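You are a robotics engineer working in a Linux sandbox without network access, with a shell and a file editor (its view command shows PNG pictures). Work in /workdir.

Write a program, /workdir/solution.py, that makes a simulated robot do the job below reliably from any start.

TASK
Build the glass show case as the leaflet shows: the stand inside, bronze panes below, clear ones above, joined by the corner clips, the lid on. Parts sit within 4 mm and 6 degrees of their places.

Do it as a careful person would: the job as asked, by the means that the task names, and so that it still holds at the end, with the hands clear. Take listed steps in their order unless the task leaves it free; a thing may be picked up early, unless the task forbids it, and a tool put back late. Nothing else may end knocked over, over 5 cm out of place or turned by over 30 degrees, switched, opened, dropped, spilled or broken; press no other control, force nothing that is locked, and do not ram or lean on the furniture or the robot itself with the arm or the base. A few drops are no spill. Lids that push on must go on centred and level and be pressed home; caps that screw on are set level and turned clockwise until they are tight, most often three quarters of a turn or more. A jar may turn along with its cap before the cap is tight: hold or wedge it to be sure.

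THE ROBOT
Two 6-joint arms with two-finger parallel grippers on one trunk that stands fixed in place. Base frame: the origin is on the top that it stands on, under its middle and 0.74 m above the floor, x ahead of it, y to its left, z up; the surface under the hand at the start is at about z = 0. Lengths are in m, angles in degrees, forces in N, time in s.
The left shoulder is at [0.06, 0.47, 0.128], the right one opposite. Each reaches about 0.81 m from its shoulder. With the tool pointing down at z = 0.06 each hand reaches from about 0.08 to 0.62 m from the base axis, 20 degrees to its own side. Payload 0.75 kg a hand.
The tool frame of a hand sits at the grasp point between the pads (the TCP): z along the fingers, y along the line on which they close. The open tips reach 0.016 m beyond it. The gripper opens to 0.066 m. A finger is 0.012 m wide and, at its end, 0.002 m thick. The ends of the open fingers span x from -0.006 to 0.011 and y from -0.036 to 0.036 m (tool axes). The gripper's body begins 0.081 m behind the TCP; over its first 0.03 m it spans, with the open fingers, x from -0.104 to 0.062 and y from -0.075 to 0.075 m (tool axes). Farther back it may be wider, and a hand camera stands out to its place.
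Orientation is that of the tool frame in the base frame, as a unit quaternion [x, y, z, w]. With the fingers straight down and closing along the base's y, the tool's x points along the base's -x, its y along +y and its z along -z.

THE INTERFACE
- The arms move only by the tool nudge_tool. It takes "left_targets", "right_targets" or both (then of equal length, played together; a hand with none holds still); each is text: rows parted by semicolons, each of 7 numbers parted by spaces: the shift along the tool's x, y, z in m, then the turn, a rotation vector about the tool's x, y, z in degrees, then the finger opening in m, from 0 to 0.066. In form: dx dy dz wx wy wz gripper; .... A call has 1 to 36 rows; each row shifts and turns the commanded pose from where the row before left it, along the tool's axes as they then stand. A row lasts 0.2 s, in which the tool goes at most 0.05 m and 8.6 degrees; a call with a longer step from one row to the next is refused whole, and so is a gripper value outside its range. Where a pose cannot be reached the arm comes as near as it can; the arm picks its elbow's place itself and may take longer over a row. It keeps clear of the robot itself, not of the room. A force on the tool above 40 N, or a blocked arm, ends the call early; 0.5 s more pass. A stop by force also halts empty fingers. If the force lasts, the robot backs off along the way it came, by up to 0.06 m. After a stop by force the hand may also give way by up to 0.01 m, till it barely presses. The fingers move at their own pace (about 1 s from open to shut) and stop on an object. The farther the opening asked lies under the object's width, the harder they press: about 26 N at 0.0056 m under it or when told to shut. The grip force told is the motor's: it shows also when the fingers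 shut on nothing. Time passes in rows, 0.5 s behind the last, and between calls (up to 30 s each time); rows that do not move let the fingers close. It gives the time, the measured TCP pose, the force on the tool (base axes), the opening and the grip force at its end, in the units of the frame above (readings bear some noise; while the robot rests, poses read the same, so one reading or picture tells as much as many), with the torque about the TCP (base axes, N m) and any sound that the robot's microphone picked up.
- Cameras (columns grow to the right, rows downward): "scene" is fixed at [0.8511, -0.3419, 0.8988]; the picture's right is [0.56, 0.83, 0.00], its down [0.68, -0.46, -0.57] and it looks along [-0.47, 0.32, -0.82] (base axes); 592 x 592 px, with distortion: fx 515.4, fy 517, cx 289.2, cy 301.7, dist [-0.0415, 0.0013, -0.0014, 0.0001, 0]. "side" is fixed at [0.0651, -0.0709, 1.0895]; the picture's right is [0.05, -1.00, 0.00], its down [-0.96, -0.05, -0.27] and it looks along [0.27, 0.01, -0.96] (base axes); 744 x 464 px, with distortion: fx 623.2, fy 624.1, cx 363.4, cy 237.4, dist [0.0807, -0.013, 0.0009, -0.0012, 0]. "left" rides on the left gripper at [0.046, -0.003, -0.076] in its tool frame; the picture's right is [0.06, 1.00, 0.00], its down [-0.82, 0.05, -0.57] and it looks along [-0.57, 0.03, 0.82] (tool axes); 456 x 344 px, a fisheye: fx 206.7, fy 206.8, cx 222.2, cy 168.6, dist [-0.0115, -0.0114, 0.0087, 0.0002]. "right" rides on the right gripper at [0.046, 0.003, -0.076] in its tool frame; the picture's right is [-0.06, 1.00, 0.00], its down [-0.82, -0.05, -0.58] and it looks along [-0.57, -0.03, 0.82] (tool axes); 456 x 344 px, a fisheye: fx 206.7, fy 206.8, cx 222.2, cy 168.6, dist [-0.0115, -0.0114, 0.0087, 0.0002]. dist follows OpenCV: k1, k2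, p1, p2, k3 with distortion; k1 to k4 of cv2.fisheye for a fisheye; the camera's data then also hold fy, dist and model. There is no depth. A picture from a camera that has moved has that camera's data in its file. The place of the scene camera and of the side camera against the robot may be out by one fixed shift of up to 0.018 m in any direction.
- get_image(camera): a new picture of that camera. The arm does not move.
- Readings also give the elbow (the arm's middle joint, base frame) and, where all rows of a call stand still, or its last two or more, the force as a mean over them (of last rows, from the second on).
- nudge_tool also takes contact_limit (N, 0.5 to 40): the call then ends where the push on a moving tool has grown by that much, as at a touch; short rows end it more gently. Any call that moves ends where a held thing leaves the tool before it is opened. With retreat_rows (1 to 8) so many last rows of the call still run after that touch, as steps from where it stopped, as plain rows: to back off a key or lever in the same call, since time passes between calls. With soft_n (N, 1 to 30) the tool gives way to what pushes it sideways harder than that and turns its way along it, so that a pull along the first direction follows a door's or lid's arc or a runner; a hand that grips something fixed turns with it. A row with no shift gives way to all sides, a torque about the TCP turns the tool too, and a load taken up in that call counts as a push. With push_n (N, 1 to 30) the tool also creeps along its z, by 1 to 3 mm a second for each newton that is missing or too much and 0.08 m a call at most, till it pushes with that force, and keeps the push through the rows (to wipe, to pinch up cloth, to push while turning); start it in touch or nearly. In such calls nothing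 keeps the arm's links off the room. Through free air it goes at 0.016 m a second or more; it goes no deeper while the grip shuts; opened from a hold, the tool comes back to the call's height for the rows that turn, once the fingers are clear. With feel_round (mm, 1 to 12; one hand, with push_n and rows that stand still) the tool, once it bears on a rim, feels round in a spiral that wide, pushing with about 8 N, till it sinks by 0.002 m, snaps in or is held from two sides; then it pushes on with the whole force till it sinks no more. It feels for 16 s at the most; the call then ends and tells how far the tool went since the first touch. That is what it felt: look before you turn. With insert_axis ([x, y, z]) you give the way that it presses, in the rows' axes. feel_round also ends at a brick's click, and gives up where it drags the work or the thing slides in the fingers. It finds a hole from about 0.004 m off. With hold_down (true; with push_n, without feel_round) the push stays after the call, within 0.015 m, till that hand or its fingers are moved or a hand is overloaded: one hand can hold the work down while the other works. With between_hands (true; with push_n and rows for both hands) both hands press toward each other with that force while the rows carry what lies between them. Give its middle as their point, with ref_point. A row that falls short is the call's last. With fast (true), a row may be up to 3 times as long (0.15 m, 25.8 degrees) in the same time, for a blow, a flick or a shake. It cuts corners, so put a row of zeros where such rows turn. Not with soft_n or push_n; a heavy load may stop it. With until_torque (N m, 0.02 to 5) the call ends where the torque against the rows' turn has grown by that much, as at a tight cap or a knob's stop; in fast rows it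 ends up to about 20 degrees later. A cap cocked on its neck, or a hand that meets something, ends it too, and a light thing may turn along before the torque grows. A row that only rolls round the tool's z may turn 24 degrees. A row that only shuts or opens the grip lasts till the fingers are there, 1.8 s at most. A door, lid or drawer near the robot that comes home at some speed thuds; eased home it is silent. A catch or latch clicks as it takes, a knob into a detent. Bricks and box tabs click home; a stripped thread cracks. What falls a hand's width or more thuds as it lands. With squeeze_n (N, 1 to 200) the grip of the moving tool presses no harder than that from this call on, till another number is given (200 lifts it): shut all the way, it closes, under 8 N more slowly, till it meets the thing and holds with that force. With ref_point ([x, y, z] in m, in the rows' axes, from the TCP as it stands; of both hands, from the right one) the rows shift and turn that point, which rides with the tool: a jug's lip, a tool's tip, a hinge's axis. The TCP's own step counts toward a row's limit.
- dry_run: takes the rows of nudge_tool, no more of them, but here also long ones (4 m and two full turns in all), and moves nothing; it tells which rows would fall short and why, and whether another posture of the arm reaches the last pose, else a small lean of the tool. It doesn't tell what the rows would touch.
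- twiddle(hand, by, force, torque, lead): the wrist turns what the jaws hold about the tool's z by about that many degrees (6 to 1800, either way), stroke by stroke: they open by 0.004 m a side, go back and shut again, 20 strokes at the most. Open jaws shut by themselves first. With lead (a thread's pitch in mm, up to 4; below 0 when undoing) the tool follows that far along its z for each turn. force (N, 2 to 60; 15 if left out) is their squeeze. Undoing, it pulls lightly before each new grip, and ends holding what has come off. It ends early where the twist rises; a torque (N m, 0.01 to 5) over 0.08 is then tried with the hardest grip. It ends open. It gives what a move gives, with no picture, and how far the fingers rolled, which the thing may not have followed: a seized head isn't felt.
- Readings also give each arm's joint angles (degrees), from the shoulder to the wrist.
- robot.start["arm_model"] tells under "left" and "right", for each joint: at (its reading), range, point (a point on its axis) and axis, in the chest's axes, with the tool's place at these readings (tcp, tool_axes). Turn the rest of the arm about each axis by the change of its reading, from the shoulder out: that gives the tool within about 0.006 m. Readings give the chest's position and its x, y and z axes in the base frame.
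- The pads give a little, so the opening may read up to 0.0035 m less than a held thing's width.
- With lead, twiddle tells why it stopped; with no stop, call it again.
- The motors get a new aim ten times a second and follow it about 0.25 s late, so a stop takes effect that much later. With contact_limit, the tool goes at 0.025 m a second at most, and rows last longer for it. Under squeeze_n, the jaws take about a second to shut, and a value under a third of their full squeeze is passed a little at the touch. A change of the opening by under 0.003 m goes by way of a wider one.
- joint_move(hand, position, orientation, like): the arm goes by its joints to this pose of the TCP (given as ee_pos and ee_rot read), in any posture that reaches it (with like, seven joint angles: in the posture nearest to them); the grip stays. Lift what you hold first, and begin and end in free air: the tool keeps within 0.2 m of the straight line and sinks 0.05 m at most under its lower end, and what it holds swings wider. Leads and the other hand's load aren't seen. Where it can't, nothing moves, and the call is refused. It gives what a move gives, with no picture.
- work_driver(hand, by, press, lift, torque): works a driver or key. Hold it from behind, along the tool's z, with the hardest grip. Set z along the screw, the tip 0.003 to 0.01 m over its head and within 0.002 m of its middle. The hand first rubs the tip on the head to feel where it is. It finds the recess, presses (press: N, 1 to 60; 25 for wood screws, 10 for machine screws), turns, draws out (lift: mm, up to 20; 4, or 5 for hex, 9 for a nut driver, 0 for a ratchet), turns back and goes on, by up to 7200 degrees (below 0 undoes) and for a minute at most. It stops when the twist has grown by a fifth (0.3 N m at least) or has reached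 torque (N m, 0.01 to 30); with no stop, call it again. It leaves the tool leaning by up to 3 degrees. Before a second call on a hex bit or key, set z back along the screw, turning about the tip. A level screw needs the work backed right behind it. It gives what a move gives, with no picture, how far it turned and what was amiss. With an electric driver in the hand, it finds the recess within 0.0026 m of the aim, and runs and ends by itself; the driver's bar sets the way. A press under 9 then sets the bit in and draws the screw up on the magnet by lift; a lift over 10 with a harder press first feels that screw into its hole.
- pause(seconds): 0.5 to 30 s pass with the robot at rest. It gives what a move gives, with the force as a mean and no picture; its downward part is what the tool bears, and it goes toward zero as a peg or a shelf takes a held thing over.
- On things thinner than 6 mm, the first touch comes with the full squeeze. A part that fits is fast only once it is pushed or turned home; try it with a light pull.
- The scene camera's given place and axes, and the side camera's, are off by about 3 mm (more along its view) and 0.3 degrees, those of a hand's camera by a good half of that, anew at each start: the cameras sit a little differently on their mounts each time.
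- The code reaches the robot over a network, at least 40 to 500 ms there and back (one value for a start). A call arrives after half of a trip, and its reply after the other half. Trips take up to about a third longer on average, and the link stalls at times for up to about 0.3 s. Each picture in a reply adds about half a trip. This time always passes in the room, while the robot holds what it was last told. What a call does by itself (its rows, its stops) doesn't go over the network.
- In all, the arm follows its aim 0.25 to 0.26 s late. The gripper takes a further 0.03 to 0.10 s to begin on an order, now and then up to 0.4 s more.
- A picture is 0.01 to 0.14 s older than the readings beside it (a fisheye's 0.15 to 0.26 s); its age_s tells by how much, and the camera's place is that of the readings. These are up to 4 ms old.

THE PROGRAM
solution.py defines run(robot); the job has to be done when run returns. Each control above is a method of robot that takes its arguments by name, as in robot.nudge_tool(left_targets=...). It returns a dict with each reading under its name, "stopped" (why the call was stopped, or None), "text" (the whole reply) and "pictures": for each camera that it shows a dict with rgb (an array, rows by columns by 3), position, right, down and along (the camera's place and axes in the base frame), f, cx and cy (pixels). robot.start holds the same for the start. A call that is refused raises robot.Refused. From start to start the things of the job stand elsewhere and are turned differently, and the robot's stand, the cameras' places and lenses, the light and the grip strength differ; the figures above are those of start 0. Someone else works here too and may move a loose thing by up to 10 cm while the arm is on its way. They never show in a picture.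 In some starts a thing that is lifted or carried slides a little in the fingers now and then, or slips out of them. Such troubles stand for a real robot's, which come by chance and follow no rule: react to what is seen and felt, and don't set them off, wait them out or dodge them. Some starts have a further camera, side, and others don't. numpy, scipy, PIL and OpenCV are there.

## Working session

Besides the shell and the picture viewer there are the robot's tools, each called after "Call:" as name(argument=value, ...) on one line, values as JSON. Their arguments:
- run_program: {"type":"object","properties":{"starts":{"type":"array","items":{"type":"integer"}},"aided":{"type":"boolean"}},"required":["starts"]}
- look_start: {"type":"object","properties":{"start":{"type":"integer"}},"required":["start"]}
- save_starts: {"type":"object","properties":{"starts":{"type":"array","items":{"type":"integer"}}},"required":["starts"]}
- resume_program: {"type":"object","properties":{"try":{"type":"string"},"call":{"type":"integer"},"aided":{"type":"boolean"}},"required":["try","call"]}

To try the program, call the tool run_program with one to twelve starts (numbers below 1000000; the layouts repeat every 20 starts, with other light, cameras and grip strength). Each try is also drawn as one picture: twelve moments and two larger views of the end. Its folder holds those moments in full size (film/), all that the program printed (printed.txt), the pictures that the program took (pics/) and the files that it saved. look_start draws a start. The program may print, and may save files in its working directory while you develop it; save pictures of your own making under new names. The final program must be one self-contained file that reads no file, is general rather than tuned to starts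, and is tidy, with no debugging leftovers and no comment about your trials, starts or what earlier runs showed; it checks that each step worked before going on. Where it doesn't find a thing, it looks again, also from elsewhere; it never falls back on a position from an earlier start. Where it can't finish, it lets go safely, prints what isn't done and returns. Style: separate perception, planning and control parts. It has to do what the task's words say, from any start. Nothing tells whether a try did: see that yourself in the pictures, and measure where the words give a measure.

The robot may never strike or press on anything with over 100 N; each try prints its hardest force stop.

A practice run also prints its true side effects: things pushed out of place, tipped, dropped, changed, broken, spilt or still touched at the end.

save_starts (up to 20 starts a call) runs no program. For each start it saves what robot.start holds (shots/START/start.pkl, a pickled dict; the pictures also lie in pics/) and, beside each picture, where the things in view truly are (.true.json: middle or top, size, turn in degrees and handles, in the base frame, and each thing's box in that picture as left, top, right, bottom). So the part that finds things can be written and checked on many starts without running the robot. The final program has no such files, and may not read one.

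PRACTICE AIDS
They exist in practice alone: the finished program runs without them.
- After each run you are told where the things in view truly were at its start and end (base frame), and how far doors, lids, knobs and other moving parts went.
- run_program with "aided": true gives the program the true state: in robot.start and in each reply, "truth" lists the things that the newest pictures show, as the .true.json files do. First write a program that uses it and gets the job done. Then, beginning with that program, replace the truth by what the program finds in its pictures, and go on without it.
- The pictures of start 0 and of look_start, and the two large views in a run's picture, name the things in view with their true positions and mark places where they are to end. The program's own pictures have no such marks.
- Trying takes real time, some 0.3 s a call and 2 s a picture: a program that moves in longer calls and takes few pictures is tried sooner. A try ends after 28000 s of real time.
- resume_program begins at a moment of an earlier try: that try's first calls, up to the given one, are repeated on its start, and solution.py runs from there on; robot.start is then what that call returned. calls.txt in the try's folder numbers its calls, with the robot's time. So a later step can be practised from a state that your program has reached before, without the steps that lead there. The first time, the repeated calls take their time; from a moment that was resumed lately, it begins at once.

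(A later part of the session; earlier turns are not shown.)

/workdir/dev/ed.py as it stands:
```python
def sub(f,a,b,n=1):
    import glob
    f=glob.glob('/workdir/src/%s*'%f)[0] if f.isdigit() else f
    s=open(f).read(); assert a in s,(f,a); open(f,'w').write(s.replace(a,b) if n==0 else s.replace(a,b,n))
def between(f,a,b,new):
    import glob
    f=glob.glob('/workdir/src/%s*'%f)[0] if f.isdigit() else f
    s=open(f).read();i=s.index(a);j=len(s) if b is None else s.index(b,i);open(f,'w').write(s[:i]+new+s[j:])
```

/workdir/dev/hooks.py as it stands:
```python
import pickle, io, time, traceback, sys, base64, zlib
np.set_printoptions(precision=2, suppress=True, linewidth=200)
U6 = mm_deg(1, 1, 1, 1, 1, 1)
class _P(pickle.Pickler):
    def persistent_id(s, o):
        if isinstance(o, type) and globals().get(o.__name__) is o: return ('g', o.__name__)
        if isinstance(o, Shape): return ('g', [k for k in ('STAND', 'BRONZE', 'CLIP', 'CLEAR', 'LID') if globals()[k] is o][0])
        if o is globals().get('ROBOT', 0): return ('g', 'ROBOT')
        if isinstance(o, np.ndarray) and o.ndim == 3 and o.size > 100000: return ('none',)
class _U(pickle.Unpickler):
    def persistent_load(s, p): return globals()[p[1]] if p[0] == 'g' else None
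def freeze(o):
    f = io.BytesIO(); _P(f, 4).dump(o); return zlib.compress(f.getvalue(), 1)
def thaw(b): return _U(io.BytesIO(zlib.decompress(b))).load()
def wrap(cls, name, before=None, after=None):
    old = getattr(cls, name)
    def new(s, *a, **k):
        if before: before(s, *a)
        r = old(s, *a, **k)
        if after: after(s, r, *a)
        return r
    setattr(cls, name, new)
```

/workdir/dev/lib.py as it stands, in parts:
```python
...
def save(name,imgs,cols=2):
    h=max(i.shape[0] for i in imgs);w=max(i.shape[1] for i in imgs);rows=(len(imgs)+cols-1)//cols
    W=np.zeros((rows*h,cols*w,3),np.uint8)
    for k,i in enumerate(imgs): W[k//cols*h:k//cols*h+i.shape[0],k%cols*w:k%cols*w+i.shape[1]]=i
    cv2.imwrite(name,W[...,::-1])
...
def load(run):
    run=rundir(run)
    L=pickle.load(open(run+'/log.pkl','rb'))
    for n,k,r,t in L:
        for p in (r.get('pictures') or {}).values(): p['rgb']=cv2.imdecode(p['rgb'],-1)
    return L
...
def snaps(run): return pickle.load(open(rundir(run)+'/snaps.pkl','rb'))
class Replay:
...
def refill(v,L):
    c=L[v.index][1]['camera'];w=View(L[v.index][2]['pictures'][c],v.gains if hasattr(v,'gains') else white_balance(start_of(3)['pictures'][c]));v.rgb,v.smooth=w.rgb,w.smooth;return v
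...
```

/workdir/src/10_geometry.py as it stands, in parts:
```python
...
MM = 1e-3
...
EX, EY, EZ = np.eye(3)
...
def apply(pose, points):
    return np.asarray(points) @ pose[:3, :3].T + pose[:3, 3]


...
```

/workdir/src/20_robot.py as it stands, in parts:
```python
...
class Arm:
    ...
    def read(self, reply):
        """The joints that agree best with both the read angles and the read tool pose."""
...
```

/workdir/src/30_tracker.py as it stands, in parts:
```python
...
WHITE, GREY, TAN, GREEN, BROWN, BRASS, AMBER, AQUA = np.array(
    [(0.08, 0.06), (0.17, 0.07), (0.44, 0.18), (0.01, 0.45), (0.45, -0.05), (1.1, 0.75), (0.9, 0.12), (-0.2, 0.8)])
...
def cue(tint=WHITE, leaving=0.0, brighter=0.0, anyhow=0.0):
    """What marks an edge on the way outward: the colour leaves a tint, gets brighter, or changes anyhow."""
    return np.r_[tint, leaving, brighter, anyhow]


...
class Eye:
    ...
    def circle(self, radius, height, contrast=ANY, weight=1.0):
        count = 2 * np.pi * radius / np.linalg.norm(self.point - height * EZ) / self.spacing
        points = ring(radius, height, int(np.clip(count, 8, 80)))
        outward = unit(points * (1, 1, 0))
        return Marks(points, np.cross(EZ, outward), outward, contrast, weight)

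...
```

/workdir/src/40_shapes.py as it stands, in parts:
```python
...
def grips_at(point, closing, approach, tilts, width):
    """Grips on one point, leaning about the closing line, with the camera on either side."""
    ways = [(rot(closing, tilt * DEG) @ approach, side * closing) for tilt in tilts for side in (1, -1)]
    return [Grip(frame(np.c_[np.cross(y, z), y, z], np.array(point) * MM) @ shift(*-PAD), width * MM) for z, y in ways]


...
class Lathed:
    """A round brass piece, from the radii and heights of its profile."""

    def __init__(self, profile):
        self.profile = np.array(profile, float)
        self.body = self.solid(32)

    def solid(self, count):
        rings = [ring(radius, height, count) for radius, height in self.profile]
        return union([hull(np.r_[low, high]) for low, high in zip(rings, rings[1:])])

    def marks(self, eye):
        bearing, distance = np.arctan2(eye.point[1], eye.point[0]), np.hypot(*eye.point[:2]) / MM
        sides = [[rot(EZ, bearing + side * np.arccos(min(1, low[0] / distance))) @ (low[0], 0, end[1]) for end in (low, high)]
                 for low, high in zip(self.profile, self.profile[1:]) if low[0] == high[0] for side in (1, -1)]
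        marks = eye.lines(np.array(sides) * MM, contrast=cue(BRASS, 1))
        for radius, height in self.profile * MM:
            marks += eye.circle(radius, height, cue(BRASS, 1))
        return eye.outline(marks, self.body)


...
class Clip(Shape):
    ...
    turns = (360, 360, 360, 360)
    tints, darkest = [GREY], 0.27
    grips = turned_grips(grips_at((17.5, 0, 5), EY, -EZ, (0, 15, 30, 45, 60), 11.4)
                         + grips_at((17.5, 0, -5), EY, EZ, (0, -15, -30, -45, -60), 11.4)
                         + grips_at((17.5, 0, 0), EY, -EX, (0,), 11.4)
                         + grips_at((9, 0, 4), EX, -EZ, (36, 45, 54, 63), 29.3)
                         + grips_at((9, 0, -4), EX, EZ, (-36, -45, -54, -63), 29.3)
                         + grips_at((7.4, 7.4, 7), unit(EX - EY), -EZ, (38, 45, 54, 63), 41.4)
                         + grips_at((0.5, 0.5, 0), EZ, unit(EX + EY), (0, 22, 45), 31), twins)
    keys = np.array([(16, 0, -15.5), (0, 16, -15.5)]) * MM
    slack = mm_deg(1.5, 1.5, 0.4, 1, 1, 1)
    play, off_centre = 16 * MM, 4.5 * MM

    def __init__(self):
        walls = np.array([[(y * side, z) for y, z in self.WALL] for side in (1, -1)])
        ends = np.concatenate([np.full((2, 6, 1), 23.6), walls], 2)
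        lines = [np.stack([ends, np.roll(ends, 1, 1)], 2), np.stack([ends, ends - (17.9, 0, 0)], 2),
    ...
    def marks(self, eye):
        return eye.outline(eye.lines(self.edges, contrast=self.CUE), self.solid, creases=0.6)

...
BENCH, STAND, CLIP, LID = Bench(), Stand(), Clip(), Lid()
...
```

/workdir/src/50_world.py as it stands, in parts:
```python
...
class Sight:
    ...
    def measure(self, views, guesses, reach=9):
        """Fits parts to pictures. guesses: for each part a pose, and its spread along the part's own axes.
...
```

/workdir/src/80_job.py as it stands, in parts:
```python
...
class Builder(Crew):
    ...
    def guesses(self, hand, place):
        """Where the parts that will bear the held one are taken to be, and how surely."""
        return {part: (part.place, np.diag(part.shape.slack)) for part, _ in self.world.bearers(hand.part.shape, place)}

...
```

```bash
cd /workdir; python3 - <<'E'
exec(open('dev/ed.py').read())
sub('40','grips_at((0.5, 0.5, 0), EZ','grips_at((-1.8, -1.8, 0), EZ')
sub('40','''    """A round brass piece, from the radii and heights of its profile."""

''','''    """A round brass piece, from the radii and heights of its profile."""

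    CUE = cue(BRASS, 1)

''')
sub('40','contrast=cue(BRASS, 1))','contrast=self.CUE)')
sub('40','eye.circle(radius, height, cue(BRASS, 1))','eye.circle(radius, height, self.CUE)')
E
cat > dev/cuetest.py <<'E'
exec(open('dev/lib.py').read())
VAR=[cue(BRASS,1),cue(BRASS,1,0,.2),cue(BRASS,1,-.2,.2),cue(BRASS,.8,-.2,.4)]
rows=[]
for d in sorted(glob.glob('runs/'+sys.argv[1])):
    L=load(d);pl=np.array([t for l in L for t in (l[2].get('truth') or []) if t['name']=='case plinth'][0]['centre'])*(1,1,0)
    for tag,i,b in snaps(d):
        if tag!='measure' or i>170: continue
        ROBOT=Replay(L,i);S,views,guesses,*rest=thaw(b)
        p=list(guesses)[0]
        if p.shape is not STAND: continue
        T=[t for v in views for t in (L[v.index][2].get('truth') or []) if t['name']=='display stand']
        if not T: continue
        for v in views: refill(v,L)
        true=np.array(T[-1]['centre'])-pl;o=[]
        for c in VAR:
            Lathed.CUE=c;f=S.measure(views,guesses,*rest)[p];o+=[f.support,np.linalg.norm(apply(f.pose,(0,0,.034))-true)/MM]
        rows.append([int(d[-3:]),i,len(views),p.holder is not None,np.linalg.norm(apply(guesses[p][0],(0,0,.034))-true)/MM,abs(np.degrees(np.arccos(guesses[p][0][2,2].clip(-1,1)))-T[-1]['tilt'])]+o)
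np.save(sys.argv[2],np.array(rows))
E
(timeout 550 python3 dev/cuetest.py '020_*' /tmp/c0.npy &); timeout 550 python3 dev/cuetest.py '021_*' /tmp/c1.npy; sleep 20; python3 - <<'E'
import numpy as np
np.set_printoptions(precision=2,suppress=True,linewidth=200)
R=np.r_[np.load('/tmp/c0.npy'),np.load('/tmp/c1.npy')]
good=(R[:,4]<6)&(R[:,5]<12);bad=(R[:,4]>10)|(R[:,5]>30)
for name,m in(('loose 1 view',good&(R[:,2]==1)&(R[:,3]==0)),('loose many',good&(R[:,2]>1)&(R[:,3]==0)),('held1',good&(R[:,3]==1)&(R[:,2]==1)),('held2',good&(R[:,3]==1)&(R[:,2]==2)),('wrong',bad&(R[:,3]==0))):
    print(name,m.sum(),'sup mean',R[m,6::2].mean(0),'min',R[m,6::2].min(0),'p95',np.percentile(R[m,6::2],95,axis=0),'err',R[m,7::2].mean(0),'p90',np.percentile(R[m,7::2],90,axis=0))
E
```

```text
loose 1 view 29 sup mean [0.62 0.65 0.68 0.73] min [0.37 0.45 0.49 0.59] p95 [0.8  0.82 0.84 0.85] err [1.3  1.16 1.13 0.99] p90 [2.21 1.9  1.95 1.45]
loose many 90 sup mean [0.53 0.57 0.6  0.67] min [0.19 0.22 0.21 0.25] p95 [0.68 0.71 0.72 0.79] err [1.48 1.63 1.65 1.58] p90 [2.28 2.48 3.49 3.  ]
held1 52 sup mean [0.6  0.63 0.64 0.67] min [0.47 0.51 0.52 0.54] p95 [0.73 0.76 0.77 0.78] err [2.13 1.99 1.93 1.66] p90 [3.44 3.36 3.3  2.99]
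held2 161 sup mean [0.56 0.6  0.63 0.68] min [0.45 0.48 0.5  0.55] p95 [0.65 0.71 0.75 0.79] err [1.17 1.18 1.24 1.14] p90 [2.24 2.56 2.58 2.27]
wrong 181 sup mean [0.2  0.22 0.23 0.24] min [0. 0. 0. 0.] p95 [0.33 0.35 0.35 0.37] err [49.97 49.89 50.03 49.86] p90 [41.69 41.21 42.07 42.79]
```

```bash
cd /workdir; python3 - <<'E'
exec(open('dev/ed.py').read())
sub('40','CUE = cue(BRASS, 1)\n','CUE = cue(BRASS, 0.8, -0.2, 0.4)\n')
E
cat src/*.py > solution.py; python3 -c "import solution; print('ok')"; rm -rf __pycache__; cp solution.py dev/final_v1.py
```

```text
ok
```

Call:
run_program(starts=[400,401,402,404,406,408,409,410,412,414,417,419])

```text
start 400: the program ran to its end; ended at 1485 s after 613 calls; force stops 0; side effects: none; picture: runs/022_start400/film.png
truly, at the start (base frame, m): display stand middle [0.546, 0.351, 0.019], turned 83.0 degrees; case lid middle [0.364, -0.406, 0.037], turned -104.0 degrees; bronze pane middle [0.31, 0.175, 0.07], turned -90.0 degrees; clear pane middle [0.31, -0.175, 0.07], turned -90.0 degrees; corner clip middle [0.347, 0.368, 0.031], turned 16.0 degrees; bronze pane middle [0.352, 0.175, 0.07], turned -90.0 degrees; clear pane middle [0.352, -0.175, 0.07], turned -90.0 degrees; corner clip middle [0.307, 0.288, 0.031], turned 73.0 degrees; bronze pane middle [0.394, 0.175, 0.07], turned -90.0 degrees; clear pane middle [0.394, -0.175, 0.07], turned -90.0 degrees; corner clip middle [0.425, 0.382, 0.031], turned 103.0 degrees; bronze pane middle [0.436, 0.175, 0.07], turned -90.0 degrees; clear pane middle [0.436, -0.175, 0.07], turned -90.0 degrees; corner clip middle [0.389, 0.308, 0.031], turned -12.0 degrees; case plinth middle [0.305, 0.0, 0.029], turned -90.0 degrees; show case job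 board middle [0.335, 0.0, 0.016], turned -90.0 degrees
truly, at the end (base frame, m): display stand middle [0.305, 0.0, 0.061], turned 57.0 degrees; case lid middle [0.305, 0.0, 0.26], turned 0.0 degrees; bronze pane middle [0.305, -0.061, 0.082], turned 0.0 degrees; clear pane middle [0.366, -0.001, 0.193], turned -90.0 degrees; corner clip middle [0.252, -0.053, 0.137], turned -180.0 degrees; bronze pane middle [0.305, 0.061, 0.082], turned -180.0 degrees; clear pane middle [0.304, 0.061, 0.193], turned 0.0 degrees; corner clip middle [0.358, 0.052, 0.137], turned 0.0 degrees; bronze pane middle [0.244, 0.0, 0.082], turned 90.0 degrees; clear pane middle [0.305, -0.061, 0.193], turned -180.0 degrees; corner clip middle [0.358, -0.053, 0.137], turned -90.0 degrees; bronze pane middle [0.366, 0.0, 0.082], turned -90.0 degrees; clear pane middle [0.243, 0.0, 0.193], turned -90.0 degrees; corner clip middle [0.251, 0.052, 0.137], turned 90.0 degrees; show case leaflet middle [0.61, -0.33, 0.133], turned -90.0 degrees
Setback: the stand slipped out of the left hand.
The show case is built.

start 401: the program ran to its end; ended at 1377 s after 686 calls; force stops 0; side effects: none; picture: runs/022_start401/film.png
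truly, at the start (base frame, m): display stand middle [0.382, 0.41, 0.019], turned -172.0 degrees; case lid middle [0.307, -0.423, 0.037], turned -4.0 degrees; bronze pane middle [0.26, 0.125, 0.07], turned -90.0 degrees; clear pane middle [0.26, -0.225, 0.07], turned -90.0 degrees; corner clip middle [0.182, 0.337, 0.031], turned 101.0 degrees; bronze pane middle [0.302, 0.125, 0.07], turned -90.0 degrees; clear pane middle [0.302, -0.225, 0.07], turned -90.0 degrees; corner clip middle [0.229, 0.251, 0.031], turned -44.0 degrees; bronze pane middle [0.344, 0.125, 0.07], turned -90.0 degrees; clear pane middle [0.344, -0.225, 0.07], turned -90.0 degrees; corner clip middle [0.339, 0.406, 0.014], turned 151.0 degrees; bronze pane middle [0.386, 0.125, 0.07], turned -90.0 degrees; clear pane middle [0.386, -0.225, 0.07], turned -90.0 degrees; corner clip middle [0.335, 0.245, 0.031], turned 180.0 degrees; case plinth middle [0.255, -0.05, 0.029], turned -90.0 degrees; show case job board middle [0.285, -0.05, 0.016], turned -90.0 degrees
truly, at the end (base frame, m): display stand middle [0.255, -0.049, 0.061], turned 106.0 degrees; case lid middle [0.256, -0.051, 0.26], turned -180.0 degrees; bronze pane middle [0.255, -0.111, 0.082], turned -180.0 degrees; clear pane middle [0.255, 0.011, 0.193], turned -180.0 degrees; corner clip middle [0.203, 0.004, 0.137], turned 90.0 degrees; bronze pane middle [0.194, -0.049, 0.082], turned -90.0 degrees; clear pane middle [0.317, -0.048, 0.193], turned -90.0 degrees; corner clip middle [0.309, 0.004, 0.137], turned 0.0 degrees; bronze pane middle [0.317, -0.049, 0.082], turned -90.0 degrees; clear pane middle [0.194, -0.049, 0.193], turned 90.0 degrees; corner clip middle [0.309, -0.102, 0.137], turned -90.0 degrees; bronze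 pane middle [0.255, 0.012, 0.082], turned -180.0 degrees; clear pane middle [0.257, -0.111, 0.193], turned 180.0 degrees; corner clip middle [0.203, -0.102, 0.137], turned -180.0 degrees; show case leaflet middle [0.56, -0.38, 0.133], turned -90.0 degrees; case plinth middle [0.255, -0.05, 0.029], turned -90.0 degrees
Setback: the bronze pane would not go in.
Setback: the bronze pane lay badly in the fingers.
The show case is built.

start 402: the simulator could not run this start; take another

start 404: the program ran to its end; ended at 1127 s after 462 calls; force stops 0; side effects: none; picture: runs/022_start404/film.png
truly, at the start (base frame, m): display stand middle [0.443, 0.265, 0.049], turned 168.0 degrees; case lid middle [0.29, -0.473, 0.036], turned -127.0 degrees; bronze pane middle [0.26, 0.125, 0.07], turned -90.0 degrees; clear pane middle [0.26, -0.225, 0.07], turned -90.0 degrees; corner clip middle [0.318, 0.4, 0.016], turned -166.0 degrees; bronze pane middle [0.302, 0.125, 0.07], turned -90.0 degrees; clear pane middle [0.302, -0.225, 0.07], turned -90.0 degrees; corner clip middle [0.229, 0.248, 0.031], turned -92.0 degrees; bronze pane middle [0.344, 0.125, 0.07], turned -90.0 degrees; clear pane middle [0.344, -0.225, 0.07], turned -90.0 degrees; corner clip middle [0.335, 0.339, 0.031], turned 29.0 degrees; bronze pane middle [0.386, 0.125, 0.07], turned -90.0 degrees; clear pane middle [0.386, -0.225, 0.07], turned -90.0 degrees; corner clip middle [0.34, 0.235, 0.031], turned -44.0 degrees; case plinth middle [0.255, -0.05, 0.029], turned -90.0 degrees; show case job board middle [0.285, -0.05, 0.016], turned -90.0 degrees
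truly, at the end (base frame, m): display stand middle [0.256, -0.05, 0.061], turned -177.0 degrees; case lid middle [0.256, -0.05, 0.26], turned 90.0 degrees; bronze pane middle [0.256, -0.111, 0.082], turned -180.0 degrees; clear pane middle [0.255, 0.011, 0.193], turned -180.0 degrees; corner clip middle [0.203, -0.103, 0.137], turned -180.0 degrees; bronze pane middle [0.317, -0.05, 0.082], turned -90.0 degrees; clear pane middle [0.317, -0.049, 0.193], turned -90.0 degrees; corner clip middle [0.308, -0.103, 0.137], turned -90.0 degrees; bronze pane middle [0.255, 0.011, 0.082], turned -180.0 degrees; clear pane middle [0.194, -0.05, 0.193], turned 90.0 degrees; corner clip middle [0.203, 0.002, 0.137], turned 90.0 degrees; bronze pane middle [0.194, -0.051, 0.082], turned -90.0 degrees; clear pane middle [0.257, -0.112, 0.193], turned 0.0 degrees; corner clip middle [0.308, 0.003, 0.137], turned 0.0 degrees; show case leaflet middle [0.561, -0.398, 0.133], turned -90.0 degrees; case plinth middle [0.255, -0.05, 0.029], turned -90.0 degrees
The show case is built.

start 406: the program ran to its end; ended at 1374 s after 612 calls; force stops 0; side effects: none; picture: runs/022_start406/film.png
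truly, at the start (base frame, m): display stand middle [0.43, 0.455, 0.019], turned 178.0 degrees; case lid middle [0.335, -0.414, 0.037], turned -177.0 degrees; bronze pane middle [0.31, 0.175, 0.07], turned -90.0 degrees; clear pane middle [0.31, -0.175, 0.07], turned -90.0 degrees; corner clip middle [0.263, 0.402, 0.031], turned -24.0 degrees; bronze pane middle [0.352, 0.175, 0.07], turned -90.0 degrees; clear pane middle [0.352, -0.175, 0.07], turned -90.0 degrees; corner clip middle [0.267, 0.343, 0.031], turned -167.0 degrees; bronze pane middle [0.394, 0.175, 0.07], turned -90.0 degrees; clear pane middle [0.394, -0.175, 0.07], turned -90.0 degrees; corner clip middle [0.333, 0.419, 0.031], turned -50.0 degrees; bronze pane middle [0.436, 0.175, 0.07], turned -90.0 degrees; clear pane middle [0.436, -0.175, 0.07], turned -90.0 degrees; corner clip middle [0.334, 0.331, 0.031], turned -52.0 degrees; case plinth middle [0.305, 0.0, 0.029], turned -90.0 degrees; show case job board middle [0.335, 0.0, 0.016], turned -90.0 degrees
truly, at the end (base frame, m): display stand middle [0.305, 0.0, 0.061], turned 66.0 degrees; case lid middle [0.304, 0.0, 0.26], turned -180.0 degrees; bronze pane middle [0.304, -0.062, 0.082], turned 0.0 degrees; clear pane middle [0.305, -0.062, 0.193], turned -180.0 degrees; corner clip middle [0.357, -0.054, 0.137], turned -90.0 degrees; bronze pane middle [0.366, 0.0, 0.082], turned -90.0 degrees; clear pane middle [0.243, -0.001, 0.193], turned -90.0 degrees; corner clip middle [0.358, 0.053, 0.137], turned 0.0 degrees; bronze pane middle [0.243, 0.0, 0.082], turned 90.0 degrees; clear pane middle [0.306, 0.061, 0.193], turned 0.0 degrees; corner clip middle [0.252, -0.054, 0.137], turned 180.0 degrees; bronze pane middle [0.305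, 0.061, 0.082], turned 0.0 degrees; clear pane middle [0.366, -0.003, 0.193], turned -90.0 degrees; corner clip middle [0.252, 0.052, 0.137], turned 90.0 degrees; show case leaflet middle [0.61, -0.33, 0.133], turned -90.0 degrees
Setback: the clip lay badly in the fingers.
Setback: the clear pane slipped out of the right hand.
Setback: the right arm cannot reach that far.
Setback: there is no way to move the clear pane.
The show case is built.

start 408: the program ran to its end; ended at 1228 s after 478 calls; force stops 0; side effects: none; picture: runs/022_start408/film.png
truly, at the start (base frame, m): display stand middle [0.445, 0.239, 0.049], turned -21.0 degrees; case lid middle [0.342, -0.467, 0.037], turned -144.0 degrees; bronze pane middle [0.26, 0.125, 0.07], turned -90.0 degrees; clear pane middle [0.26, -0.225, 0.07], turned -90.0 degrees; corner clip middle [0.223, 0.323, 0.031], turned 51.0 degrees; bronze pane middle [0.302, 0.125, 0.07], turned -90.0 degrees; clear pane middle [0.302, -0.225, 0.07], turned -90.0 degrees; corner clip middle [0.266, 0.254, 0.031], turned 100.0 degrees; bronze pane middle [0.344, 0.125, 0.07], turned -90.0 degrees; clear pane middle [0.344, -0.225, 0.07], turned -90.0 degrees; corner clip middle [0.294, 0.412, 0.008], turned -169.0 degrees; bronze pane middle [0.386, 0.125, 0.07], turned -90.0 degrees; clear pane middle [0.386, -0.225, 0.07], turned -90.0 degrees; corner clip middle [0.345, 0.29, 0.031], turned -28.0 degrees; case plinth middle [0.255, -0.05, 0.029], turned -90.0 degrees; show case job board middle [0.285, -0.05, 0.016], turned -90.0 degrees
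truly, at the end (base frame, m): display stand middle [0.255, -0.05, 0.061], turned -72.0 degrees; case lid middle [0.255, -0.051, 0.26], turned -180.0 degrees; bronze pane middle [0.255, -0.111, 0.082], turned -180.0 degrees; clear pane middle [0.254, 0.011, 0.193], turned -180.0 degrees; corner clip middle [0.307, 0.003, 0.137], turned 1.0 degrees; bronze pane middle [0.316, -0.049, 0.082], turned -90.0 degrees; clear pane middle [0.255, -0.112, 0.193], turned -180.0 degrees; corner clip middle [0.202, -0.103, 0.137], turned -180.0 degrees; bronze pane middle [0.255, 0.011, 0.082], turned -180.0 degrees; clear pane middle [0.193, -0.049, 0.193], turned 90.0 degrees; corner clip middle [0.308, -0.103, 0.137], turned -90.0 degrees; bronze pane middle [0.194, -0.05, 0.082], turned -90.0 degrees; clear pane middle [0.316, -0.049, 0.193], turned 90.0 degrees; corner clip middle [0.202, 0.003, 0.137], turned 90.0 degrees; show case leaflet middle [0.56, -0.38, 0.133], turned -90.0 degrees; case plinth middle [0.255, -0.05, 0.029], turned -90.0 degrees
Setback: the stand is not where it was.
The show case is built.

start 409: the program ran to its end; ended at 1040 s after 485 calls; force stops 0; side effects: none; picture: runs/022_start409/film.png
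truly, at the start (base frame, m): display stand middle [0.387, 0.254, 0.049], turned 132.0 degrees; case lid middle [0.298, -0.485, 0.034], turned 1.0 degrees; bronze pane middle [0.26, 0.125, 0.07], turned -90.0 degrees; clear pane middle [0.26, -0.225, 0.07], turned -90.0 degrees; corner clip middle [0.243, 0.396, 0.016], turned 174.0 degrees; bronze pane middle [0.302, 0.125, 0.07], turned -90.0 degrees; clear pane middle [0.302, -0.225, 0.07], turned -90.0 degrees; corner clip middle [0.196, 0.269, 0.031], turned 113.0 degrees; bronze pane middle [0.344, 0.125, 0.07], turned -90.0 degrees; clear pane middle [0.344, -0.225, 0.07], turned -90.0 degrees; corner clip middle [0.303, 0.39, 0.016], turned -145.0 degrees; bronze pane middle [0.386, 0.125, 0.07], turned -90.0 degrees; clear pane middle [0.386, -0.225, 0.07], turned -90.0 degrees; corner clip middle [0.316, 0.264, 0.031], turned -144.0 degrees; show case leaflet middle [0.56, -0.38, 0.133], turned -90.0 degrees; case plinth middle [0.255, -0.05, 0.029], turned -90.0 degrees
truly, at the end (base frame, m): display stand middle [0.254, -0.049, 0.061], turned 131.0 degrees; case lid middle [0.257, -0.05, 0.26], turned 180.0 degrees; bronze pane middle [0.254, -0.111, 0.082], turned -180.0 degrees; clear pane middle [0.255, 0.012, 0.193], turned 180.0 degrees; corner clip middle [0.202, -0.102, 0.137], turned 180.0 degrees; bronze pane middle [0.316, -0.05, 0.082], turned -90.0 degrees; clear pane middle [0.317, -0.049, 0.193], turned -90.0 degrees; corner clip middle [0.202, 0.004, 0.137], turned 90.0 degrees; bronze pane middle [0.254, 0.012, 0.082], turned -180.0 degrees; clear pane middle [0.255, -0.111, 0.193], turned 180.0 degrees; corner clip middle [0.308, -0.102, 0.137], turned -90.0 degrees; bronze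 pane middle [0.193, -0.049, 0.082], turned -90.0 degrees; clear pane middle [0.194, -0.049, 0.193], turned 90.0 degrees; corner clip middle [0.308, 0.004, 0.137], turned -1.0 degrees; show case leaflet middle [0.56, -0.38, 0.133], turned -90.0 degrees; case plinth middle [0.255, -0.05, 0.029], turned -90.0 degrees
Setback: the clip is not where it was.
The show case is built.

start 410: the program ran to its end; ended at 1133 s after 484 calls; force stops 0; side effects: none; picture: runs/022_start410/film.png
truly, at the start (base frame, m): display stand middle [0.404, 0.319, 0.049], turned 61.0 degrees; case lid middle [0.31, -0.426, 0.037], turned 129.0 degrees; bronze pane middle [0.26, 0.125, 0.07], turned -90.0 degrees; clear pane middle [0.26, -0.225, 0.07], turned -90.0 degrees; corner clip middle [0.206, 0.407, 0.014], turned 24.0 degrees; bronze pane middle [0.302, 0.125, 0.07], turned -90.0 degrees; clear pane middle [0.302, -0.225, 0.07], turned -90.0 degrees; corner clip middle [0.243, 0.293, 0.031], turned 100.0 degrees; bronze pane middle [0.344, 0.125, 0.07], turned -90.0 degrees; clear pane middle [0.344, -0.225, 0.07], turned -90.0 degrees; corner clip middle [0.375, 0.403, 0.016], turned 120.0 degrees; bronze pane middle [0.386, 0.125, 0.07], turned -90.0 degrees; clear pane middle [0.386, -0.225, 0.07], turned -90.0 degrees; corner clip middle [0.324, 0.269, 0.031], turned 102.0 degrees; case plinth middle [0.255, -0.05, 0.029], turned -90.0 degrees; show case job board middle [0.285, -0.05, 0.016], turned -90.0 degrees
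truly, at the end (base frame, m): display stand middle [0.255, -0.05, 0.061], turned 19.0 degrees; case lid middle [0.255, -0.051, 0.26], turned 90.0 degrees; bronze pane middle [0.255, -0.112, 0.082], turned 180.0 degrees; clear pane middle [0.316, -0.051, 0.193], turned -90.0 degrees; corner clip middle [0.308, -0.103, 0.137], turned 0.0 degrees; bronze pane middle [0.194, -0.051, 0.082], turned -90.0 degrees; clear pane middle [0.255, -0.112, 0.193], turned 180.0 degrees; corner clip middle [0.308, 0.003, 0.137], turned 0.0 degrees; bronze pane middle [0.255, 0.011, 0.082], turned 180.0 degrees; clear pane middle [0.255, 0.011, 0.193], turned -180.0 degrees; corner clip middle [0.202, 0.003, 0.137], turned 90.0 degrees; bronze pane middle [0.316, -0.05, 0.082], turned -90.0 degrees; clear pane middle [0.194, -0.049, 0.193], turned 90.0 degrees; corner clip middle [0.202, -0.103, 0.137], turned 180.0 degrees; show case leaflet middle [0.56, -0.38, 0.133], turned -90.0 degrees; case plinth middle [0.255, -0.05, 0.029], turned -90.0 degrees
The show case is built.

start 412: the program ran to its end; ended at 1185 s after 463 calls; force stops 0; side effects: none; picture: runs/022_start412/film.png
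truly, at the start (base frame, m): display stand middle [0.535, 0.374, 0.034], turned -126.0 degrees; case lid middle [0.382, -0.412, 0.037], turned 113.0 degrees; bronze pane middle [0.31, 0.175, 0.07], turned -90.0 degrees; clear pane middle [0.31, -0.175, 0.07], turned -90.0 degrees; corner clip middle [0.315, 0.4, 0.031], turned 103.0 degrees; bronze pane middle [0.352, 0.175, 0.07], turned -90.0 degrees; clear pane middle [0.352, -0.175, 0.07], turned -90.0 degrees; corner clip middle [0.291, 0.3, 0.031], turned 137.0 degrees; bronze pane middle [0.394, 0.175, 0.07], turned -90.0 degrees; clear pane middle [0.394, -0.175, 0.07], turned -90.0 degrees; corner clip middle [0.364, 0.415, 0.031], turned 15.0 degrees; bronze pane middle [0.436, 0.175, 0.07], turned -90.0 degrees; clear pane middle [0.436, -0.175, 0.07], turned -90.0 degrees; corner clip middle [0.385, 0.295, 0.031], turned -180.0 degrees; case plinth middle [0.305, 0.0, 0.029], turned -90.0 degrees; show case job board middle [0.335, 0.0, 0.016], turned -90.0 degrees
truly, at the end (base frame, m): display stand middle [0.305, 0.0, 0.061], turned -66.0 degrees; case lid middle [0.305, 0.001, 0.26], turned -91.0 degrees; bronze pane middle [0.306, -0.061, 0.082], turned 0.0 degrees; clear pane middle [0.244, 0.001, 0.193], turned -90.0 degrees; corner clip middle [0.358, 0.054, 0.137], turned 0.0 degrees; bronze pane middle [0.366, 0.0, 0.082], turned -90.0 degrees; clear pane middle [0.305, 0.062, 0.193], turned 0.0 degrees; corner clip middle [0.252, 0.053, 0.137], turned 90.0 degrees; bronze pane middle [0.244, 0.0, 0.082], turned 90.0 degrees; clear pane middle [0.366, 0.0, 0.193], turned -90.0 degrees; corner clip middle [0.253, -0.053, 0.137], turned -180.0 degrees; bronze pane middle [0.305, 0.062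, 0.082], turned -180.0 degrees; clear pane middle [0.305, -0.061, 0.193], turned 180.0 degrees; corner clip middle [0.358, -0.053, 0.137], turned -90.0 degrees; show case leaflet middle [0.61, -0.33, 0.133], turned -90.0 degrees
The show case is built.

start 414: the program ran to its end; ended at 916 s after 339 calls; force stops 0; side effects: none; picture: runs/022_start414/film.png
truly, at the start (base frame, m): display stand middle [0.465, 0.348, 0.049], turned -154.0 degrees; case lid middle [0.347, -0.443, 0.037], turned 176.0 degrees; bronze pane middle [0.31, 0.125, 0.07], turned -90.0 degrees; clear pane middle [0.31, -0.225, 0.07], turned -90.0 degrees; corner clip middle [0.355, 0.322, 0.031], turned 176.0 degrees; bronze pane middle [0.352, 0.125, 0.07], turned -90.0 degrees; clear pane middle [0.352, -0.225, 0.07], turned -90.0 degrees; corner clip middle [0.293, 0.271, 0.031], turned -34.0 degrees; bronze pane middle [0.394, 0.125, 0.07], turned -90.0 degrees; clear pane middle [0.394, -0.225, 0.07], turned -90.0 degrees; corner clip middle [0.396, 0.372, 0.031], turned -137.0 degrees; bronze pane middle [0.436, 0.125, 0.07], turned -90.0 degrees; clear pane middle [0.436, -0.225, 0.07], turned -90.0 degrees; corner clip middle [0.408, 0.243, 0.031], turned 157.0 degrees; case plinth middle [0.305, -0.05, 0.029], turned -90.0 degrees; show case job board middle [0.335, -0.05, 0.016], turned -90.0 degrees
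truly, at the end (base frame, m): display stand middle [0.305, -0.05, 0.061], turned 176.0 degrees; case lid middle [0.347, -0.443, 0.037], turned 176.0 degrees; bronze pane middle [0.305, -0.111, 0.082], turned -180.0 degrees; clear pane middle [0.333, -0.228, 0.075], turned -90.0 degrees; corner clip middle [0.357, 0.003, 0.138], turned 0.0 degrees; bronze pane middle [0.366, -0.049, 0.082], turned -90.0 degrees; clear pane middle [0.356, -0.225, 0.07], turned -90.0 degrees; corner clip middle [0.253, 0.002, 0.138], turned 90.0 degrees; bronze pane middle [0.305, 0.011, 0.082], turned 0.0 degrees; clear pane middle [0.394, -0.225, 0.07], turned -90.0 degrees; corner clip middle [0.357, -0.102, 0.138], turned -90.0 degrees; bronze pane middle [0.244, -0.05, 0.082], turned -90.0 degrees; clear pane middle [0.436, -0.225, 0.07], turned -90.0 degrees; corner clip middle [0.253, -0.102, 0.138], turned -180.0 degrees; show case leaflet middle [0.61, -0.38, 0.133], turned -90.0 degrees; case plinth middle [0.305, -0.05, 0.029], turned -90.0 degrees
Setback: the bronze pane slipped out of the right hand.
Setback: the clear pane lay badly in the fingers.
Giving up: a clear pane cannot be found.
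Not built in: 4 x clear pane, 1 x lid.

start 417: the program ran to its end; ended at 998 s after 410 calls; force stops 0; side effects: none; picture: runs/022_start417/film.png
truly, at the start (base frame, m): display stand middle [0.428, 0.26, 0.049], turned -84.0 degrees; case lid middle [0.342, -0.484, 0.035], turned -116.0 degrees; bronze pane middle [0.26, 0.125, 0.07], turned -90.0 degrees; clear pane middle [0.26, -0.225, 0.07], turned -90.0 degrees; corner clip middle [0.273, 0.356, 0.031], turned -56.0 degrees; bronze pane middle [0.302, 0.125, 0.07], turned -90.0 degrees; clear pane middle [0.302, -0.225, 0.07], turned -90.0 degrees; corner clip middle [0.277, 0.243, 0.031], turned -134.0 degrees; bronze pane middle [0.344, 0.125, 0.07], turned -90.0 degrees; clear pane middle [0.344, -0.225, 0.07], turned -90.0 degrees; corner clip middle [0.36, 0.402, 0.016], turned 52.0 degrees; bronze pane middle [0.386, 0.125, 0.07], turned -90.0 degrees; clear pane middle [0.386, -0.225, 0.07], turned -90.0 degrees; corner clip middle [0.335, 0.245, 0.031], turned -180.0 degrees; case plinth middle [0.255, -0.05, 0.029], turned -90.0 degrees; show case job board middle [0.285, -0.05, 0.016], turned -90.0 degrees
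truly, at the end (base frame, m): display stand middle [0.255, -0.05, 0.061], turned -69.0 degrees; case lid middle [0.255, -0.051, 0.26], turned 90.0 degrees; bronze pane middle [0.255, -0.111, 0.082], turned 180.0 degrees; clear pane middle [0.316, -0.048, 0.193], turned -90.0 degrees; corner clip middle [0.307, -0.102, 0.137], turned -90.0 degrees; bronze pane middle [0.316, -0.05, 0.082], turned -90.0 degrees; clear pane middle [0.254, 0.012, 0.193], turned -180.0 degrees; corner clip middle [0.202, 0.004, 0.137], turned 90.0 degrees; bronze pane middle [0.193, -0.05, 0.082], turned -90.0 degrees; clear pane middle [0.254, -0.111, 0.193], turned -180.0 degrees; corner clip middle [0.307, 0.004, 0.137], turned 0.0 degrees; bronze pane middle [0.254, 0.012, 0.082], turned 180.0 degrees; clear pane middle [0.193, -0.049, 0.193], turned -90.0 degrees; corner clip middle [0.202, -0.102, 0.137], turned -180.0 degrees; show case leaflet middle [0.56, -0.38, 0.133], turned -90.0 degrees; case plinth middle [0.255, -0.05, 0.029], turned -90.0 degrees
The show case is built.

start 419: the program ran to its end; ended at 1016 s after 480 calls; force stops 0; side effects: none; picture: runs/022_start419/film.png
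truly, at the start (base frame, m): display stand middle [0.47, 0.348, 0.034], turned -51.0 degrees; case lid middle [0.292, -0.464, 0.037], turned 142.0 degrees; bronze pane middle [0.26, 0.125, 0.07], turned -90.0 degrees; clear pane middle [0.26, -0.225, 0.07], turned -90.0 degrees; corner clip middle [0.214, 0.33, 0.031], turned -32.0 degrees; bronze pane middle [0.302, 0.125, 0.07], turned -90.0 degrees; clear pane middle [0.302, -0.225, 0.07], turned -90.0 degrees; corner clip middle [0.292, 0.225, 0.031], turned -80.0 degrees; bronze pane middle [0.344, 0.125, 0.07], turned -90.0 degrees; clear pane middle [0.344, -0.225, 0.07], turned -90.0 degrees; corner clip middle [0.314, 0.408, 0.016], turned -70.0 degrees; bronze pane middle [0.386, 0.125, 0.07], turned -90.0 degrees; clear pane middle [0.386, -0.225, 0.07], turned -90.0 degrees; corner clip middle [0.335, 0.245, 0.031], turned -180.0 degrees; case plinth middle [0.255, -0.05, 0.029], turned -90.0 degrees; show case job board middle [0.285, -0.05, 0.016], turned -90.0 degrees
truly, at the end (base frame, m): display stand middle [0.255, -0.05, 0.061], turned -111.0 degrees; case lid middle [0.256, -0.05, 0.26], turned -180.0 degrees; bronze pane middle [0.255, -0.111, 0.082], turned -180.0 degrees; clear pane middle [0.254, 0.011, 0.193], turned -180.0 degrees; corner clip middle [0.307, 0.003, 0.137], turned 0.0 degrees; bronze pane middle [0.316, -0.05, 0.082], turned -90.0 degrees; clear pane middle [0.316, -0.051, 0.193], turned -90.0 degrees; corner clip middle [0.202, 0.003, 0.137], turned 90.0 degrees; bronze pane middle [0.255, 0.011, 0.082], turned -180.0 degrees; clear pane middle [0.194, -0.05, 0.193], turned 90.0 degrees; corner clip middle [0.307, -0.103, 0.137], turned -90.0 degrees; bronze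 pane middle [0.194, -0.05, 0.082], turned -90.0 degrees; clear pane middle [0.254, -0.112, 0.193], turned -180.0 degrees; corner clip middle [0.202, -0.103, 0.137], turned -180.0 degrees; show case leaflet middle [0.561, -0.401, 0.133], turned -90.0 degrees; case plinth middle [0.255, -0.05, 0.029], turned -90.0 degrees
Setback: the clip has slid in the fingers.
Setback: the right arm: stopped in row 10 (right hand): the held thing left the tool; the commanded pose is now the measured one.
The show case is built.
```

```bash
cd /workdir; ls runs/022_start414; ls runs/022_start414/pics | wc -l; ls runs/022_start414/pics | tail -50 | tr '\n' ' '; tail -62 runs/022_start414/calls.txt | tr '\n' ';'
```

```text
calls.txt
film
film.png
pics
printed.txt
solution.py
278
321_right.json 321_right.png 328_left.json 328_left.png 329_right.json 329_right.png 331_left.json 331_left.png 332_right.json 332_right.png 335_left.json 335_left.png 336_right.json 336_right.png 338_right.json 338_right.png 343_right.json 343_right.png 348_right.json 348_right.png 350_right.json 350_right.png 352_right.json 352_right.png 354_right.json 354_right.png 356_right.json 356_right.png 359_right.json 359_right.png 361_right.json 361_right.png 363_right.json 363_right.png 365_right.json 365_right.png 367_right.json 367_right.png 369_right.json 369_right.png 371_right.json 371_right.png 373_right.json 373_right.png 376_right.json 376_right.png 378_right.json 378_right.png 380_right.json 380_right.png 278 743.4 s nudge_tool;279 745.2 s nudge_tool;280 746.9 s nudge_tool;281 747.3 s get_image;282 747.9 s get_image;283 750.4 s nudge_tool;284 752.0 s nudge_tool;285 753.7 s nudge_tool;286 755.8 s nudge_tool;287 757.9 s nudge_tool;288 758.3 s get_image;289 758.9 s get_image;290 761.8 s nudge_tool;291 762.2 s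 get_image;292 762.9 s get_image;293 764.9 s nudge_tool;294 767.2 s nudge_tool;295 767.6 s get_image;296 768.3 s get_image;297 789.8 s nudge_tool;298 790.2 s get_image;299 793.3 s nudge_tool;300 794.8 s nudge_tool;301 797.1 s nudge_tool;302 797.5 s get_image;303 799.9 s nudge_tool;304 801.8 s nudge_tool;305 803.3 s nudge_tool;306 806.2 s nudge_tool;307 806.6 s get_image;308 811.7 s nudge_tool;309 812.1 s get_image;310 818.6 s nudge_tool;311 819.0 s get_image;312 825.1 s nudge_tool;313 825.5 s get_image;314 831.8 s nudge_tool;315 832.1 s get_image;316 839.4 s nudge_tool;317 839.8 s get_image;318 843.7 s nudge_tool;319 844.1 s get_image;320 851.1 s nudge_tool;321 851.5 s get_image;322 857.6 s nudge_tool;323 858.0 s get_image;324 864.7 s nudge_tool;325 865.1 s get_image;326 871.8 s nudge_tool;327 872.2 s get_image;328 876.7 s nudge_tool;329 877.1 s get_image;330 882.0 s nudge_tool;331 882.3 s get_image;332 890.3 s nudge_tool;333 890.7 s get_image;334 895.3 s nudge_tool;335 895.6 s get_image;336 899.8 s nudge_tool;337 900.1 s get_image;338 908.3 s nudge_tool;339 915.4 s nudge_tool;
```

View /workdir/runs/022_start414/film.png

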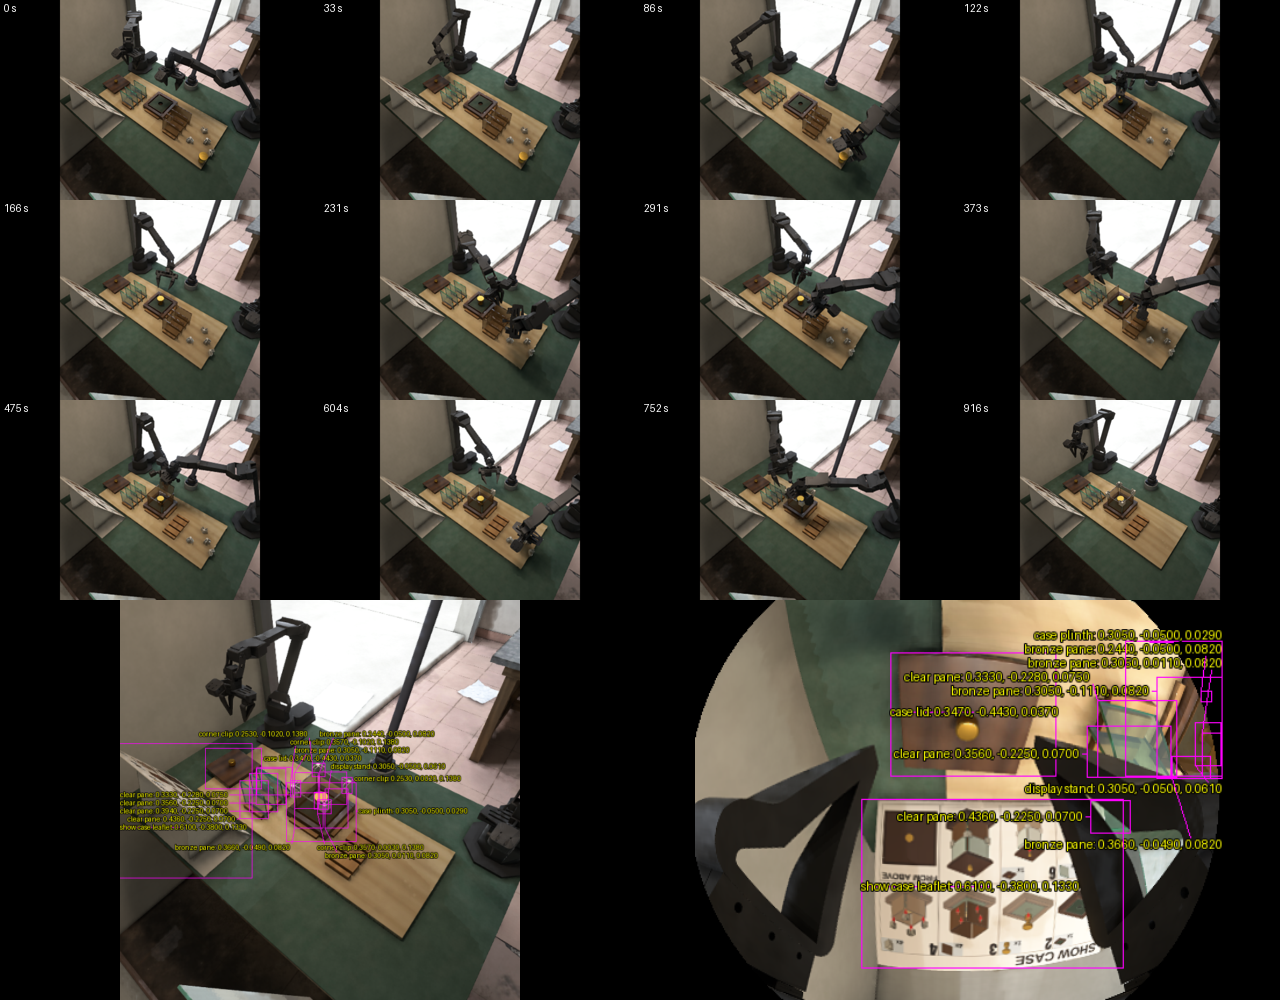

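```bash
cd /workdir; cat > dev/pp.py <<'E'
# usage: pp.py rundir n n n  -> v/a.png from pics/
import sys,glob,cv2,numpy as np
opt=dict(a.split('=') for a in sys.argv[1:] if '=' in a);a=[x for x in sys.argv[1:] if '=' not in x]
r,s=a[0].split(':');ims=[]
for n in a[1:]:
    f=glob.glob('runs/%03d_start%s/pics/%03d_*.png'%(int(r),s,int(n)))[0];im=cv2.imread(f);k=float(opt.get('s',1.3))
    im=cv2.resize(im,None,fx=k,fy=k,interpolation=cv2.INTER_CUBIC);cv2.putText(im,f.split('/')[-1],(4,16),0,.5,(0,255,255),1);ims.append(im)
c=int(opt.get('c',3));ims+=[ims[0]*0]*(-len(ims)%c)
cv2.imwrite('v/a.png',np.vstack([np.hstack(ims[i:i+c]) for i in range(0,len(ims),c)]))
E
python3 dev/pp.py 22:414 338 343 348 350 352 354 s=1.25
```

```text
(no output)
```

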